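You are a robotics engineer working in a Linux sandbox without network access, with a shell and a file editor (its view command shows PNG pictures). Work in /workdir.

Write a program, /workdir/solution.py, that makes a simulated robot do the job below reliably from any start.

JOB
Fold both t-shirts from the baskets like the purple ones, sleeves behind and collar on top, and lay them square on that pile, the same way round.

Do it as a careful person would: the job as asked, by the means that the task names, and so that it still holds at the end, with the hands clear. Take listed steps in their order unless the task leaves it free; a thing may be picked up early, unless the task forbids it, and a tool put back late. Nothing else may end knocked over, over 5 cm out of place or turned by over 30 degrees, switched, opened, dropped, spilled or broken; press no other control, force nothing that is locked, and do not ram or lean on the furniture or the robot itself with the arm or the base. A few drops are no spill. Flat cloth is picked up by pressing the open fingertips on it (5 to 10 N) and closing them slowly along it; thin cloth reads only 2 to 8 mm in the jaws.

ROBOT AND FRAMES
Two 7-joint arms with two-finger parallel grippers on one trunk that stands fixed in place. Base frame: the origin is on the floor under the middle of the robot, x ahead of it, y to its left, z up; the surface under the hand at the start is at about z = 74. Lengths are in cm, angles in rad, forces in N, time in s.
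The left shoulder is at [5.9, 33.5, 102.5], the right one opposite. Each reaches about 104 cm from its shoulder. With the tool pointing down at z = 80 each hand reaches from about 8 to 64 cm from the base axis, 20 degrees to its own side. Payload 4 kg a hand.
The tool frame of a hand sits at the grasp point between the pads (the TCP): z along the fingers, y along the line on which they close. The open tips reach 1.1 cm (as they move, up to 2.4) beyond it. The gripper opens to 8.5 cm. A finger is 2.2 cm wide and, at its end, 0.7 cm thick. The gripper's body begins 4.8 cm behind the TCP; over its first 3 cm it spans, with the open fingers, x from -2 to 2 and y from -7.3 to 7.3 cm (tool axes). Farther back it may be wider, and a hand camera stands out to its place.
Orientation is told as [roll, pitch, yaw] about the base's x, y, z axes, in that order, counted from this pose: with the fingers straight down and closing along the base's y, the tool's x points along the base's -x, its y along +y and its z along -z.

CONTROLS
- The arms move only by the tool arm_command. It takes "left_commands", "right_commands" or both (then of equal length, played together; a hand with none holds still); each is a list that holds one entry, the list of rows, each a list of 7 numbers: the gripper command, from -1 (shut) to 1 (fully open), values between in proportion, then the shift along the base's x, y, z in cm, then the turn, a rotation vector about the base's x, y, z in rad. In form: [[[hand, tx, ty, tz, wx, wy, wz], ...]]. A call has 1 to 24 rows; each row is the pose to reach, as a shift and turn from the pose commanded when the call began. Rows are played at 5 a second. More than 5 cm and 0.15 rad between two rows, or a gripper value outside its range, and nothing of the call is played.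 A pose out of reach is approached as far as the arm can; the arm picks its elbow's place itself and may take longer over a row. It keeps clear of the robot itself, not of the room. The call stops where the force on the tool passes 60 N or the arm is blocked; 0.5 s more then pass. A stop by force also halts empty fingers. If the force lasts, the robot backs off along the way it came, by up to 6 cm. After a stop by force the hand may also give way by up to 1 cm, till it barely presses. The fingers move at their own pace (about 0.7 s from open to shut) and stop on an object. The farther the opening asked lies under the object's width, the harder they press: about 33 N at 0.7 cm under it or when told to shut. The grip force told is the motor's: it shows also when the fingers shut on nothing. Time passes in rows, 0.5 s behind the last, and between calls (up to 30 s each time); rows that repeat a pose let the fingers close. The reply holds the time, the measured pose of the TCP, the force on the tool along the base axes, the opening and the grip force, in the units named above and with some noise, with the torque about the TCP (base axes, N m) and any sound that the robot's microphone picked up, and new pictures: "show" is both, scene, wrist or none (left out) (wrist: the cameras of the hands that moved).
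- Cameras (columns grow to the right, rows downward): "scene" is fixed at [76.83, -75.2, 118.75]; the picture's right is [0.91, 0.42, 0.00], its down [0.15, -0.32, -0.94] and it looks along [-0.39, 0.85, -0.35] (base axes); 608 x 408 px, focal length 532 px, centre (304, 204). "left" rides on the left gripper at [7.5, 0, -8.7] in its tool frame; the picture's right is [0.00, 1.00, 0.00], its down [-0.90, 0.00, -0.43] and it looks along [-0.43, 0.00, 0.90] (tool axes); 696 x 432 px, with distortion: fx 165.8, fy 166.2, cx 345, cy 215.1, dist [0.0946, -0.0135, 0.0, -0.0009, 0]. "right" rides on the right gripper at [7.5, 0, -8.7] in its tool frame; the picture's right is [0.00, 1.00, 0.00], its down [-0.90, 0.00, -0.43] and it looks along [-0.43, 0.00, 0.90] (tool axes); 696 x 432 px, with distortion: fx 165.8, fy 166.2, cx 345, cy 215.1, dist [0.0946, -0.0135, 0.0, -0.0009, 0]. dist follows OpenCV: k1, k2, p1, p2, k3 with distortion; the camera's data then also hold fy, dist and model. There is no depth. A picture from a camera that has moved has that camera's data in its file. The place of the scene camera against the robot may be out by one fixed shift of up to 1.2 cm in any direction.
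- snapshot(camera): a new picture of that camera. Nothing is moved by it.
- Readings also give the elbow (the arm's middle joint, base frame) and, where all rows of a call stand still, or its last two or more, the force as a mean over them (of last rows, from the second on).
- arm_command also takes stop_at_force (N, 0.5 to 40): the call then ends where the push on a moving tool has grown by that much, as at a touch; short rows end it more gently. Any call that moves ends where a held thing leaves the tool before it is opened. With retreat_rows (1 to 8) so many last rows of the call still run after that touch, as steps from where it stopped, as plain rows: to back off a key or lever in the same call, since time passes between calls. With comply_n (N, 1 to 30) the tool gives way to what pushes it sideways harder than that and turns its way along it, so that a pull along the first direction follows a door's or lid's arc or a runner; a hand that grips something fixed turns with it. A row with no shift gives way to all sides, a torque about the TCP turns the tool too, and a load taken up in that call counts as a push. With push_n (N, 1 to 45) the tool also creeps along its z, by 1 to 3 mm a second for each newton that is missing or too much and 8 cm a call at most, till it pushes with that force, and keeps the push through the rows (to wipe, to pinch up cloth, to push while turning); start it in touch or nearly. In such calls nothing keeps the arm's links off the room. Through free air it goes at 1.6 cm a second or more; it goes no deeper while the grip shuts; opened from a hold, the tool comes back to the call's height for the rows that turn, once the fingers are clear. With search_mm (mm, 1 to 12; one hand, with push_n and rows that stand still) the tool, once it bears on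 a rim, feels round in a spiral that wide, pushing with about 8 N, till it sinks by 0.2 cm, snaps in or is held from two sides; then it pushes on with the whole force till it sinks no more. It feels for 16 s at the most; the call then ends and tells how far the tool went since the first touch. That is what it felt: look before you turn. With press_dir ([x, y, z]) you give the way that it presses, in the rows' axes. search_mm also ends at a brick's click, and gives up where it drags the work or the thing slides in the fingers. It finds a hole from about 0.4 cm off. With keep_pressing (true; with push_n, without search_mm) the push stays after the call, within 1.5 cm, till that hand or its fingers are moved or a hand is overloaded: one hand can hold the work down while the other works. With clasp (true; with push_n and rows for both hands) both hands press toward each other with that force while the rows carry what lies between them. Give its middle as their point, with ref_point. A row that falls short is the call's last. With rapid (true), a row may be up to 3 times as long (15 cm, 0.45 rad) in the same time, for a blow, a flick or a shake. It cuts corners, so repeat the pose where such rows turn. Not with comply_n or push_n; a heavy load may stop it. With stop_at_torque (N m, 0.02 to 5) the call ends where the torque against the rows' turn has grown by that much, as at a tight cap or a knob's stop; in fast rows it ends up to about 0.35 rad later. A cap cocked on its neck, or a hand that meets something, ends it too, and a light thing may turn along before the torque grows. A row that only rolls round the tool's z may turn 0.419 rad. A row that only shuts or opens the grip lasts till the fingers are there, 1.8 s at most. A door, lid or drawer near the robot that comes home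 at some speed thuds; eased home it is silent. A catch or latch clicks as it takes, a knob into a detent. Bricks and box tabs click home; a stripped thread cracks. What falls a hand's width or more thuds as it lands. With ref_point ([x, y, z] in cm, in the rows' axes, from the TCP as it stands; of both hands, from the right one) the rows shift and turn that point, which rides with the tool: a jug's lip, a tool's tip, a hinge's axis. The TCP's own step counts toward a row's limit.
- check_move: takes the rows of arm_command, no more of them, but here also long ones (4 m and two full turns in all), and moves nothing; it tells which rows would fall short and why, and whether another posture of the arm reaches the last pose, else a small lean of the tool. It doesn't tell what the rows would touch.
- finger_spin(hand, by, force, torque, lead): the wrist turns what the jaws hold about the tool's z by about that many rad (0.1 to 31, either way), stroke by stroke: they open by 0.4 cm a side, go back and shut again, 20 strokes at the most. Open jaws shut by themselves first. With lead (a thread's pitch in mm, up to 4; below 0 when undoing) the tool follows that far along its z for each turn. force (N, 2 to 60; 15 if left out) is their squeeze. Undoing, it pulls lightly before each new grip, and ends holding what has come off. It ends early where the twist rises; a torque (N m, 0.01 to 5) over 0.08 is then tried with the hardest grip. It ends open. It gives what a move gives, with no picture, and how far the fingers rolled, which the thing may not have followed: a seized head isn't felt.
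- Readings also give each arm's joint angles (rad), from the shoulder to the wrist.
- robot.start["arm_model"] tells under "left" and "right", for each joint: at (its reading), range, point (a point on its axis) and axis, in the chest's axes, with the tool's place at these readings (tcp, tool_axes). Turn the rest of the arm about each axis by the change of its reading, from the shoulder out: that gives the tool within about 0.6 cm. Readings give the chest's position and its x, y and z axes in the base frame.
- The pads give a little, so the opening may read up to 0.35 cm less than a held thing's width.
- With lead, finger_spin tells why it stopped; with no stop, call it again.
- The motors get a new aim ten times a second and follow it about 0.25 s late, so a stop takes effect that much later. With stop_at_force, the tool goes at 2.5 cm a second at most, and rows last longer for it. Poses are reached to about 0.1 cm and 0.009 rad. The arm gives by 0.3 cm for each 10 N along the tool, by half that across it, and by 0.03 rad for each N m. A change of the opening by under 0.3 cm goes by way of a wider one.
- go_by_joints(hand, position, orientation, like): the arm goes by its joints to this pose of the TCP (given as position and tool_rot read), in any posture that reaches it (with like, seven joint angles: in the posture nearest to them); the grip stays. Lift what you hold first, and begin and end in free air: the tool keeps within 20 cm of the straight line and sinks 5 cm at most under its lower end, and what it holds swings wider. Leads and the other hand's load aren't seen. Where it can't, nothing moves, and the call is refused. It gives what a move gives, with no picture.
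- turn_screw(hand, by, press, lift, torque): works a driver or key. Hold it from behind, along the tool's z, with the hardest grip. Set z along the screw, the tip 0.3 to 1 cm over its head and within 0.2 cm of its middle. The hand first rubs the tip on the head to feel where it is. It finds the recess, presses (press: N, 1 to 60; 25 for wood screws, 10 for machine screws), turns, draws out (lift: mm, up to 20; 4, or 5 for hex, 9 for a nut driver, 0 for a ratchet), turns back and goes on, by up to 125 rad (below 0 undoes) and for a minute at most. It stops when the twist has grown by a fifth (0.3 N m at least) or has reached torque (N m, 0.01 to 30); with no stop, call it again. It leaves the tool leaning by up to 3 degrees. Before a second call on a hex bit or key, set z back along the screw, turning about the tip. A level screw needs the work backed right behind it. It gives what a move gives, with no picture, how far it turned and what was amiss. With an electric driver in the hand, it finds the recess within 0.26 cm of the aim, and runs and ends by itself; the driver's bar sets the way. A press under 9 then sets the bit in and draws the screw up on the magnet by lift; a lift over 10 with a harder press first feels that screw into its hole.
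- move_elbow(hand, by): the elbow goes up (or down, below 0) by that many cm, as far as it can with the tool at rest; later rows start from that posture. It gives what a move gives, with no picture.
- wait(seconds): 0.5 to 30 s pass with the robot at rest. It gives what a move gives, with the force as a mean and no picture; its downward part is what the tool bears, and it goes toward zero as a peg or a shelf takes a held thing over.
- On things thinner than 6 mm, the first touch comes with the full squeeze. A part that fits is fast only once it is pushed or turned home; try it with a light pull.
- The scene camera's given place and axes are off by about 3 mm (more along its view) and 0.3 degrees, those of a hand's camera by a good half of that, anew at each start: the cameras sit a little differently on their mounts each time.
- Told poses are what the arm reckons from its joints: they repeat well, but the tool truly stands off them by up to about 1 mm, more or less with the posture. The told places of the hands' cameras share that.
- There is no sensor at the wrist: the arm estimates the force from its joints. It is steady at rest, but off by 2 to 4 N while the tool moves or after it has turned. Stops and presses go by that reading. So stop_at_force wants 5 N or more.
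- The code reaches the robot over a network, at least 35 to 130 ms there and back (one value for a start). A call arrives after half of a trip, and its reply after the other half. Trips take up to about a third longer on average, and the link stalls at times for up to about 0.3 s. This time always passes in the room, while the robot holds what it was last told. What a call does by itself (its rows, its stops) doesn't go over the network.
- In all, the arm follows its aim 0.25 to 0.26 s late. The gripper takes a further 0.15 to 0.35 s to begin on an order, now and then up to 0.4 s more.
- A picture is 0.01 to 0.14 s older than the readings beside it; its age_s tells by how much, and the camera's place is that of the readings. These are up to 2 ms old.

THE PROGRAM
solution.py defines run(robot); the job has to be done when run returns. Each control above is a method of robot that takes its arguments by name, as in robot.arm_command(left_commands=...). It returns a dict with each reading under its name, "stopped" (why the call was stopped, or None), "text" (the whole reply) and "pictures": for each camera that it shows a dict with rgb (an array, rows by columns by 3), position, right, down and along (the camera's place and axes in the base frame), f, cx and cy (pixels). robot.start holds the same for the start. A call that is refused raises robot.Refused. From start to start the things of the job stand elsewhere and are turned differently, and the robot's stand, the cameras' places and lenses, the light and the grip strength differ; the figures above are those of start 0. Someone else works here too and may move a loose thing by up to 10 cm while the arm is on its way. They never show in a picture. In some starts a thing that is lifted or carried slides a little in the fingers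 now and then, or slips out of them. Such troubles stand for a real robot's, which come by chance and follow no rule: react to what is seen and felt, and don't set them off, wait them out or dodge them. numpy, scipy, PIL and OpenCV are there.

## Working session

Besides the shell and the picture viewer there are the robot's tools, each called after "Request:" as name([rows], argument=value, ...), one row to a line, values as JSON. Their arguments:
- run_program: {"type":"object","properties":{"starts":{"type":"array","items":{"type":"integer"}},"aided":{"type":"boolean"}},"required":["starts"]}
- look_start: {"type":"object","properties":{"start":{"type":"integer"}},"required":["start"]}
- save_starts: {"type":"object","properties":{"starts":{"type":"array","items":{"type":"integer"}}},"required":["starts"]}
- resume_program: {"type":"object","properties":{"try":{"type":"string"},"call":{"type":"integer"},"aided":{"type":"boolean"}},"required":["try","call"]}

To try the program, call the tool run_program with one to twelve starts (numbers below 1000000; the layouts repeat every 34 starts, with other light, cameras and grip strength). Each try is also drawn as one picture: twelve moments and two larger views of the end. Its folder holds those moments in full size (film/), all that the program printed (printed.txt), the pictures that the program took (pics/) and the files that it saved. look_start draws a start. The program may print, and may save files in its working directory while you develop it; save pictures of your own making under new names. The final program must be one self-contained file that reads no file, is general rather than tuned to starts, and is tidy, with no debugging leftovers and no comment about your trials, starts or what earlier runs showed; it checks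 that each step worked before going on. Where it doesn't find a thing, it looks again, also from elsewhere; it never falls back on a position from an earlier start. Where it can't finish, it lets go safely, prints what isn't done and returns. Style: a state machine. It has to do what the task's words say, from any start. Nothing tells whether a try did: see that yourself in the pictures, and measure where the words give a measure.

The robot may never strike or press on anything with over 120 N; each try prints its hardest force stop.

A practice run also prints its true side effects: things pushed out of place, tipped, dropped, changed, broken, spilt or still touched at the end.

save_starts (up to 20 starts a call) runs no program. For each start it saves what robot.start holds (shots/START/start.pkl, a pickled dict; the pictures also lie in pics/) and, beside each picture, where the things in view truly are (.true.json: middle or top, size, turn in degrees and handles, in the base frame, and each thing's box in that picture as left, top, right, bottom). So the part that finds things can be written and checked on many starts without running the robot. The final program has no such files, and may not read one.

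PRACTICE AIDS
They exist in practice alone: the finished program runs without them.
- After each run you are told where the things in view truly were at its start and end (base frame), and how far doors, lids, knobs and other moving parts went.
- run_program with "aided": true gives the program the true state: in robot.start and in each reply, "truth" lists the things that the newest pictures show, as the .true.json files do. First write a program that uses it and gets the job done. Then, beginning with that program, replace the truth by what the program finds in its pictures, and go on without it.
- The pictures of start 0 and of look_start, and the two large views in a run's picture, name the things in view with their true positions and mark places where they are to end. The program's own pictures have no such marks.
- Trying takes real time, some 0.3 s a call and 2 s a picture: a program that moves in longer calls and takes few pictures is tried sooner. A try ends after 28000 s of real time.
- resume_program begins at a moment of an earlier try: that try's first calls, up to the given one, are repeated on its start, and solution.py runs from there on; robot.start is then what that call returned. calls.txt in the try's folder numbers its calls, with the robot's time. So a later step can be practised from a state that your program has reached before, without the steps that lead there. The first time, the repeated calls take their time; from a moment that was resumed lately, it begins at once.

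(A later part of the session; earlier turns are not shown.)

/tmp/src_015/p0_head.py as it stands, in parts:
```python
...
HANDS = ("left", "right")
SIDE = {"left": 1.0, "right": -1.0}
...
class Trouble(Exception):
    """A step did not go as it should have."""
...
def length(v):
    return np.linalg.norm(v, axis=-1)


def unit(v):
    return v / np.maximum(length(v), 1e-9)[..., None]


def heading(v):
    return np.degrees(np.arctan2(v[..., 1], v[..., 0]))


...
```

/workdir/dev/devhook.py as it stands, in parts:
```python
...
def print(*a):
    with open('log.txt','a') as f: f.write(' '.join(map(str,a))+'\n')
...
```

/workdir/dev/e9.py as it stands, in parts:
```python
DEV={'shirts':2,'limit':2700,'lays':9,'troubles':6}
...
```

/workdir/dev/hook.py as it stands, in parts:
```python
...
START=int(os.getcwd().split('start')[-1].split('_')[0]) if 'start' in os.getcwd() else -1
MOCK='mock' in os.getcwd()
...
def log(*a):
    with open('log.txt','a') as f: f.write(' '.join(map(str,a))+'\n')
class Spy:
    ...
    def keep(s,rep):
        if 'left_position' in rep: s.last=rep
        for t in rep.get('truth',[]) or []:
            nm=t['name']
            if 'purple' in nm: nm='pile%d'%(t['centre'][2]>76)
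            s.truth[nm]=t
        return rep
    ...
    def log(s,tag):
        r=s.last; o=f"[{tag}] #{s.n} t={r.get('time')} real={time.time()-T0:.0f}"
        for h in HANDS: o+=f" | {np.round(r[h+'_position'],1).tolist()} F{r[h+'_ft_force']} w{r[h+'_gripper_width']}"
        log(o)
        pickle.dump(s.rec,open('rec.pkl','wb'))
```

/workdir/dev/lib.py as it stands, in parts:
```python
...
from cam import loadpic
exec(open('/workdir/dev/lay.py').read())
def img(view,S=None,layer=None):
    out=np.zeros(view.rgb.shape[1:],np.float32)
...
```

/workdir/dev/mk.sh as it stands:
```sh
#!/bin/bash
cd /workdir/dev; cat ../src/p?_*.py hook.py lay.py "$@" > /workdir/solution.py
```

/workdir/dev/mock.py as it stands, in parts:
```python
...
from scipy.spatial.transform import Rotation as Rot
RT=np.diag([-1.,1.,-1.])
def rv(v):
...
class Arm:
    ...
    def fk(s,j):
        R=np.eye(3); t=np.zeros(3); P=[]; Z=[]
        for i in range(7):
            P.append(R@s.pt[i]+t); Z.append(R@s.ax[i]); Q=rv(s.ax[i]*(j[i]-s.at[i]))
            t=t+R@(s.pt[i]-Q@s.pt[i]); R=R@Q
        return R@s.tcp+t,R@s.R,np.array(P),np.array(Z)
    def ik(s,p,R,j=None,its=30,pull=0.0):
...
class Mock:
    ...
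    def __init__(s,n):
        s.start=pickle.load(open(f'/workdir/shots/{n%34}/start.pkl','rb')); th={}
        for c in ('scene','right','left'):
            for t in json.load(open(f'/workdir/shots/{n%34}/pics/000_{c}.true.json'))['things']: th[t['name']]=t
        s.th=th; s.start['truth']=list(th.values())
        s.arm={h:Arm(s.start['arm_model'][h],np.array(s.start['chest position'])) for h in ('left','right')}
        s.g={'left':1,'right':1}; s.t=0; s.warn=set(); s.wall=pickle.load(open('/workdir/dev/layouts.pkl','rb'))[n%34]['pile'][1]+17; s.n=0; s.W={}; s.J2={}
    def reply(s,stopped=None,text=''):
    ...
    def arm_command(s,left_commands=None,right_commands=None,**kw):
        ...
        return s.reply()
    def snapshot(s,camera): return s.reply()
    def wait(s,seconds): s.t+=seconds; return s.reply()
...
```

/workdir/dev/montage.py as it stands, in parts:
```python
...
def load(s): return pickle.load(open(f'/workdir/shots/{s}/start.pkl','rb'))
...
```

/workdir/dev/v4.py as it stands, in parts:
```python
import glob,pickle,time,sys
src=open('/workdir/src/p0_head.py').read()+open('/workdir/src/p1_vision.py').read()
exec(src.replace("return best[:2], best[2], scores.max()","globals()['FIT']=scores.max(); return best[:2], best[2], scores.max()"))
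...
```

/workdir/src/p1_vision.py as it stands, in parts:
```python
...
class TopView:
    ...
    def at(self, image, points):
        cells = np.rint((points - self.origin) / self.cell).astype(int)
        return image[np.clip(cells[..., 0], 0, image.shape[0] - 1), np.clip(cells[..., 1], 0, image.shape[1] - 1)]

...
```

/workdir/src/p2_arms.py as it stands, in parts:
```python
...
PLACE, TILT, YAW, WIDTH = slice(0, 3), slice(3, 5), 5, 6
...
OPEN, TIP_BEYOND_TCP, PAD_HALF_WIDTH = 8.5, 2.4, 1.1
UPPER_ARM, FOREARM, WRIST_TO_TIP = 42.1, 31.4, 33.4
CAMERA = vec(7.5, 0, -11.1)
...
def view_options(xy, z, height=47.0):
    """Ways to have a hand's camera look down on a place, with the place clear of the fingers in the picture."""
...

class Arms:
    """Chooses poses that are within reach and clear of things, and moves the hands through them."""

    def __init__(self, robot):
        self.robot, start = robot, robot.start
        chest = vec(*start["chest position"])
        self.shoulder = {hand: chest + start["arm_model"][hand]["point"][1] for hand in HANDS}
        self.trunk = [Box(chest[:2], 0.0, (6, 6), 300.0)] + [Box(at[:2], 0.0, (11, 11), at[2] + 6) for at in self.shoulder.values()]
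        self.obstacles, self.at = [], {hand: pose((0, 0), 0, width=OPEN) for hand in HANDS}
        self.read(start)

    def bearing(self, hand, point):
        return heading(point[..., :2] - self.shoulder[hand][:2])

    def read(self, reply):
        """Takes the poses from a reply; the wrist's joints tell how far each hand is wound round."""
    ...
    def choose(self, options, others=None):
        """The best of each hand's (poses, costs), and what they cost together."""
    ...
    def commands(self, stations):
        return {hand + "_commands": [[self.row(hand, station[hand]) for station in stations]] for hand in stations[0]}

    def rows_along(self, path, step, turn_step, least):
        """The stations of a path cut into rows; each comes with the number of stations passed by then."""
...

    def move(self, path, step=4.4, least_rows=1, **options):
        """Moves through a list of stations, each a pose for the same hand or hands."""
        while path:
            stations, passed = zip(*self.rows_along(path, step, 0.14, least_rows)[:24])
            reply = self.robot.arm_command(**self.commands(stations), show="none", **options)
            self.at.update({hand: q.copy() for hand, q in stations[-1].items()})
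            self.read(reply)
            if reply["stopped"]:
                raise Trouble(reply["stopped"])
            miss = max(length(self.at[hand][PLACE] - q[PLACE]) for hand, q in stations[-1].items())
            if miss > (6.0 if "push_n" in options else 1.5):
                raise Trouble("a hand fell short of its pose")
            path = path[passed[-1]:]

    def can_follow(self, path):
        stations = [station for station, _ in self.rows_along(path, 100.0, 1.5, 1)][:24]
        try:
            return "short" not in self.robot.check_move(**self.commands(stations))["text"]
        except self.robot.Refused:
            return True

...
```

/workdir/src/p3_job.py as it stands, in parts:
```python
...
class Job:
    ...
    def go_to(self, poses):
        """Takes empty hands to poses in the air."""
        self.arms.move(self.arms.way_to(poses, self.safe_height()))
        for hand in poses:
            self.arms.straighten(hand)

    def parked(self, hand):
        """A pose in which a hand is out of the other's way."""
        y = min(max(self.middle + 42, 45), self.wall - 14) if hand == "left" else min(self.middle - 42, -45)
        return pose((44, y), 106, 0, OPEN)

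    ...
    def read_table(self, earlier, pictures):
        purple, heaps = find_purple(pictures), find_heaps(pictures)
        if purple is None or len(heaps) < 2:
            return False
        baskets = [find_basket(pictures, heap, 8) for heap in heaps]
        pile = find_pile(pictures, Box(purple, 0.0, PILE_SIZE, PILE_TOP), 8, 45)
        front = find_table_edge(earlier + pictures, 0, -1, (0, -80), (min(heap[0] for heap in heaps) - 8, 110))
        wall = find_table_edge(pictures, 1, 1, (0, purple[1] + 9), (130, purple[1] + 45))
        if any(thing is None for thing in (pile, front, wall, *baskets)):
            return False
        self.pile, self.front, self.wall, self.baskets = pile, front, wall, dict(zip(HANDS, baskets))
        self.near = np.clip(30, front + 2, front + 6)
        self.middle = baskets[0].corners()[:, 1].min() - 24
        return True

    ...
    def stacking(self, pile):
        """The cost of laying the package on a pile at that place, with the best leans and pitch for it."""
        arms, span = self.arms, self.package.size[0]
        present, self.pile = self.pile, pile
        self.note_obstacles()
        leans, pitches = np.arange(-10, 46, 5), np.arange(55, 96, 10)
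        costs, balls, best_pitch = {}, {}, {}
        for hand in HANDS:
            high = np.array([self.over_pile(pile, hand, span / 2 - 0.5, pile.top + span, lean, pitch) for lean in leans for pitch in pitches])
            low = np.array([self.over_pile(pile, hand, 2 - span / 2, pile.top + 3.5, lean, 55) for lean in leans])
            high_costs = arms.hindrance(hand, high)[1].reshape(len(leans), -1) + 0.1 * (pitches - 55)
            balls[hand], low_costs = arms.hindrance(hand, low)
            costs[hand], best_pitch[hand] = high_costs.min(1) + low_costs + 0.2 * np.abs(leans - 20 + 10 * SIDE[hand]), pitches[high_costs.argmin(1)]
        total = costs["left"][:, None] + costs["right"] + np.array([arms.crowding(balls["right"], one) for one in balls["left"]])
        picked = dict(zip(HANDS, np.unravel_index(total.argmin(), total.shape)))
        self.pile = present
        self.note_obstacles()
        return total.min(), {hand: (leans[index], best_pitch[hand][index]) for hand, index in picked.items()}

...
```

View /workdir/view/a.jpg

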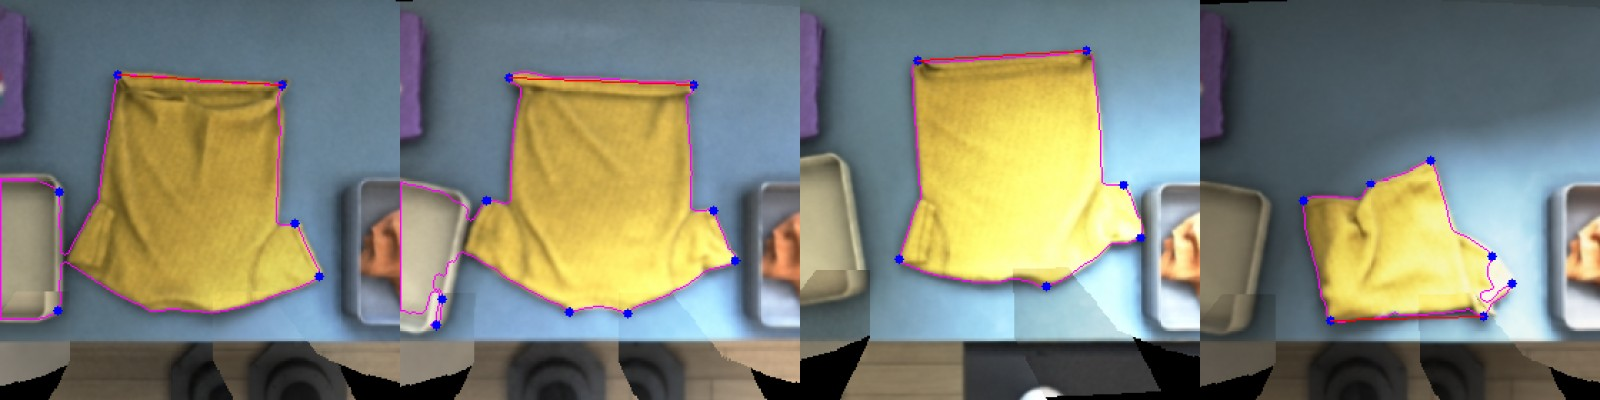

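```bash
cd /workdir && cat > dev/ed.py <<'E'
A='/workdir/src/p2_arms.py'; J='/workdir/src/p3_job.py'; V='/workdir/src/p1_vision.py'; H='/workdir/src/p0_head.py'
def sub(path,old,new,count=1):
    s=open(path).read(); assert s.count(old)==count,(path,old[:70],s.count(old)); open(path,'w').write(s.replace(old,new))
def between(path,a,b,new):
    s=open(path).read(); i=s.index(a); j=s.index(b,i) if b else len(s); open(path,'w').write(s[:i]+new+s[j:])
E
cd dev; python3 - <<'E'
from ed import *
sub(A,'''class Arms:''','''def foresee_elbow(model, joints, rows):
    """The elbow's place in the chest's axes after each of some rows, as the arm follows them by least joint motion."""
    points, axes, places, first = np.array(model["point"]), unit(np.array(model["axis"])), [], None
    for row in np.repeat(rows, 3, 0):
        turn, shift, chain = np.eye(3), np.zeros(3), []
        for point, axis, spin in zip(points, axes, Rotation.from_rotvec(axes * (joints - model["at"])[:, None]).as_matrix()):
            chain.append((turn @ point + shift, turn @ axis))
            turn, shift = turn @ spin, shift + turn @ (point - spin @ point)
        (pivots, hinges), tcp = np.swapaxes(chain, 0, 1), turn @ model["tcp"] + shift
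        first = first or (tcp, turn)
        twist = Rotation.from_rotvec(row[4:]) * Rotation.from_matrix(first[1] @ turn.T)
        jacobian = np.vstack([np.cross(hinges, tcp - pivots).T, 30 * hinges.T])
        error = np.concatenate([first[0] + row[1:4] - tcp, 30 * twist.as_rotvec()])
        joints = joints + jacobian.T @ np.linalg.solve(jacobian @ jacobian.T + 0.5 * np.eye(6), error)
        places.append(pivots[3])
    return np.array(places[2::3])


class Arms:''')
sub(A,"self.obstacles, self.at = [], {","self.wall, self.obstacles, self.at = np.inf, [], {")
between(A,"    def move(self, path","    def can_follow",'''    def rows_clear_of_wall(self, stations):
        """How many of these rows can be played before the left elbow comes too near the wall."""
        if "left" not in stations[0]:
            return len(stations)
        rows = np.array([self.row("left", station["left"]) for station in stations])
        elbows = foresee_elbow(self.robot.start["arm_model"]["left"], np.array(self.reply["left_joint angles"]), rows)
        too_near = elbows[:, 1] > max(self.wall - ELBOW_ROOM, self.reply["left_elbow"][1] + 0.6)
        return too_near.argmax() if too_near.any() else len(stations)

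    def move(self, path, step=4.4, least_rows=1, **options):
        """Moves through a list of stations, each a pose for the same hand or hands."""
        while path:
            stations, passed = zip(*self.rows_along(path, step, 0.14, least_rows)[:24])
            count = self.rows_clear_of_wall(stations)
            if count < min(len(stations), 3):
                self.read(self.robot.move_elbow(hand="left", by=15))
                count = self.rows_clear_of_wall(stations)
            if count == 0:
                raise Trouble("the left elbow would meet the wall")
            reply, last = self.robot.arm_command(**self.commands(stations[:count]), show="none", **options), stations[count - 1]
            self.at.update({hand: q.copy() for hand, q in last.items()})
            self.read(reply)
            if reply["stopped"]:
                raise Trouble(reply["stopped"])
            if max(length(self.at[hand][PLACE] - q[PLACE]) for hand, q in last.items()) > (6.0 if "push_n" in options else 1.5):
                raise Trouble("a hand fell short of its pose")
            path = path[passed[count - 1]:]

''')
sub(A,"UPPER_ARM, FOREARM, WRIST_TO_TIP = 42.1, 31.4, 33.4","UPPER_ARM, FOREARM, WRIST_TO_TIP, ELBOW_ROOM = 42.1, 31.4, 33.4, 8.5")
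sub(J,"        self.near = np.clip(30, front + 2, front + 6)","        self.arms.wall, self.near = wall, np.clip(30, front + 2, front + 6)")
sub(J,"leans, pitches = np.arange(-10, 46, 5),","leans, pitches = np.arange(-35, 46, 5),")
sub(J,'''            costs[hand], best_pitch[hand] = high_costs.min(1) + low_costs + 0.2 * np.abs(leans - 20 + 10 * SIDE[hand]), pitches[high_costs.argmin(1)]
''','''            askew = np.abs(heading(low[:, TILT]) - arms.bearing(hand, low) - 3)
            costs[hand], best_pitch[hand] = high_costs.min(1) + low_costs + 0.3 * askew, pitches[high_costs.argmin(1)]
''')
s=open('mock.py').read()
s=s.replace("    def snapshot(s,camera)","""    def move_elbow(s,hand,by):
        s.n+=1; s.t+=1.5; s.warn.add(f'call {s.n}: move_elbow'); a=s.arm[hand]; p,R=a.fk(a.j)[:2]
        for it in range(200):
            c,M,P,Z=a.fk(a.j); n=np.linalg.svd(np.vstack([np.cross(Z,c-P).T,30*Z.T]))[2][-1]
            dz=a.fk(a.j+0.01*n)[2][3,2]-a.fk(a.j-0.01*n)[2][3,2]
            if abs(dz)<0.004: break
            a.j=a.ik(p,R,a.j+0.03*n*np.sign(dz*by))[0]
        return s.reply()
    def snapshot(s,camera)""")
open('mock.py','w').write(s)
E
cat > mockall.sh <<'E'
#!/bin/bash
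cd /workdir/dev; export OMP_NUM_THREADS=1 OPENBLAS_NUM_THREADS=1
echo "$@" | tr ' ' '\n' | xargs -P2 -I{} sh -c 'python3 mock.py {} 2>&1 | grep -v "^Both" | cut -c1-420; grep -h "TROUBLE\|Error" /tmp/mock_start{}/log.txt | cut -c1-200 | head -3'
E
chmod +x mockall.sh; ./mk.sh e9.py; time ./mockall.sh 4 9 30 18 29 2 7 11
```

```text
4 t 292 calls 128 j2 {16: -0.03, 33: -0.01, 88: -0.03} gbj 7 ['call 100: arms close', 'call 101: arms close', 'call 98: arms close', 'call 99: arms close'] wall {}
9 t 301 calls 133 j2 {} gbj 6 [] wall {}
30 t 366 calls 168 j2 {33: -0.02, 108: -0.02} gbj 8 [] wall {}
18 t 367 calls 170 j2 {} gbj 2 [] wall {}
29 t 296 calls 129 j2 {} gbj 8 [] wall {}
2 t 333 calls 155 j2 {} gbj 5 ['call 128: move_elbow'] wall {}
11 t 295 calls 129 j2 {17: -0.04} gbj 8 [] wall {}
7 t 360 calls 167 j2 {33: -0.13, 107: -0.12} gbj 8 [] wall {13: (0.4, 1), 14: (0.4, 1), 15: (0.4, 1), 16: (0.4, 1), 17: (0.5, 1), 56: (1.6, 1), 57: (1.6, 1), 58: (2.5, 1), 59: (3.2, 1), 131: (3.2, 1), 132: (3.2, 1), 133: (3.2, 1), 134: (2.9, 1)}
real	2m49.793s
user	5m10.503s
sys	0m14.644s
```

```bash
cd /workdir/dev; python3 - <<'E'
import pickle,numpy as np
from mock import *
print(pickle.load(open('layouts.pkl','rb'))[7])
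m=Mock(7)
rec=[r for r in pickle.load(open(f'/tmp/mock_start7/rec.pkl','rb')) if r[1] in('arm_command','go_by_joints','move_elbow')]
for i in (13,14,56,57,58,59,60):
    n,k,kw,rep=rec[i-1]; P=m.arm['left'].fk(np.array(rep['left_joint angles']))[2]; print(i,n,k[:3],np.round(rep['left_position']),rep['left_elbow'],P[5].round(1))
E
```

```text
{'x0': np.float64(20.75), 'cb': array([38.77560132, 71.04001191]), 'ca': np.float64(-1.562100893783118), 'gb': array([35.85730488,  6.82918408]), 'ga': np.float64(1.622922975840543), 'pile': (np.float64(63.0), np.float64(64.75))}
13 19 arm [31. 80. 83.] [23.0, 56.1, 133.3] [ 33.4  78.5 113.8]
14 20 arm [31. 80. 78.] [24.3, 58.1, 130.9] [ 33.4  78.5 108.8]
56 81 arm [64. 81. 82.] [33.9, 60.1, 118.6] [ 57.5  79.6 111.8]
57 82 arm [64. 81. 78.] [34.3, 60.5, 117.0] [ 57.5  79.6 107.9]
58 83 arm [64. 73. 78.] [31.1, 63.1, 117.9] [ 54.3  80.5 105.9]
59 85 arm [64. 65. 78.] [33.4, 58.8, 121.3] [ 57.7  72.6 106.8]
60 87 arm [64. 57. 78.] [37.1, 53.7, 121.9] [ 62.8  64.7 107.4]
```

```bash
cd /workdir/dev; python3 - <<'E'
s=open('mock.py').read()
s=s.replace("pickle.load(open('/workdir/dev/layouts.pkl','rb'))[n%34]['pile'][1]+17","LAYOUT[n%34]['pile'][1]+17").replace("RT=np.diag","exec(open('/workdir/dev/lay.py').read())\nRT=np.diag",1)
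open('mock.py','w').write(s)
E
cat > x1.py <<'E'

DEV.update(shirts=1,limit=2100,lays=7,troubles=4)
def snap(r,name,cams=('scene',)):
    if MOCK: return
    for c in cams:
        p=r.r.snapshot(camera=c); r.keep(p); r.n+=1; r.rec.append((r.n,'snapshot',{'camera':c},{x:y for x,y in p.items() if x!='pictures'})); p=p['pictures'][c]
        cv2.imwrite(f's_{name}_{c}.png',np.asarray(p['rgb'])[:,:,::-1]); pickle.dump({k:v for k,v in p.items() if k!='rgb'},open(f's_{name}_{c}.pkl','wb'))
def setup(job,r,S):
    a=job.arms; move=a.move; S['st']=0
    def move2(path,*x,**k):
        if S['cur']=='stack' and len(path)>5 and all(q[WIDTH]==0 for q in path[0].values()):
            S['st']+=1; tag=f"{S['st']}"
            for i,part in enumerate((path[:2],path[2:-4],path[-4:-2],path[-2:])):
                move(part,*x,**k); snap(r,f'{tag}{i}',('scene',) if i!=1 else ('scene','left')); log('   stack',i,[a.at[h].round(0).astype(int).tolist() for h in HANDS],r.last['left_elbow'],[r.last[h+'_gripper_width'] for h in HANDS])
        else: move(path,*x,**k)
    a.move=move2
    cs=job.check_stack
    def check_stack():
        out=cs(); snap(r,f"{S['st']}4",('scene',)); log('   TRUTH',[{k:v for k,v in t.items() if k not in('box',)} for n,t in r.truth.items() if 'pile' in n or job.waiting and n==('orange','yellow')[len(job.waiting)==1]+' t-shirt'])
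        p=job.pile; keep=dict(a.at)
        job.go_to(a.choose({'left':view_options(p.centre,p.top,24.0),'right':(job.parked('right')[None],0.)})[0]); snap(r,f"{S['st']}5",('left','scene'))
        return out
    job.check_stack=check_stack
    mr=job.make_room
    def make_room():
        if START%4==0 and not MOCK:
            for by in (-3,15):
                e=r.last['left_elbow'],r.last['time']; a.read(r.move_elbow(hand='left',by=by)); log('   elbow',by,e,r.last['left_elbow'],r.last['time'],r.last['left_position'],r.last['text'][:200].replace('\n',' '))
        return mr()
    job.make_room=make_room
E
./mk.sh e9.py x1.py; ./mockall.sh 0 22
```

```text
22 t 150 calls 68 j2 {16: -0.02} gbj 4 [] wall {}
0 t 174 calls 81 j2 {} gbj 2 [] wall {}
```

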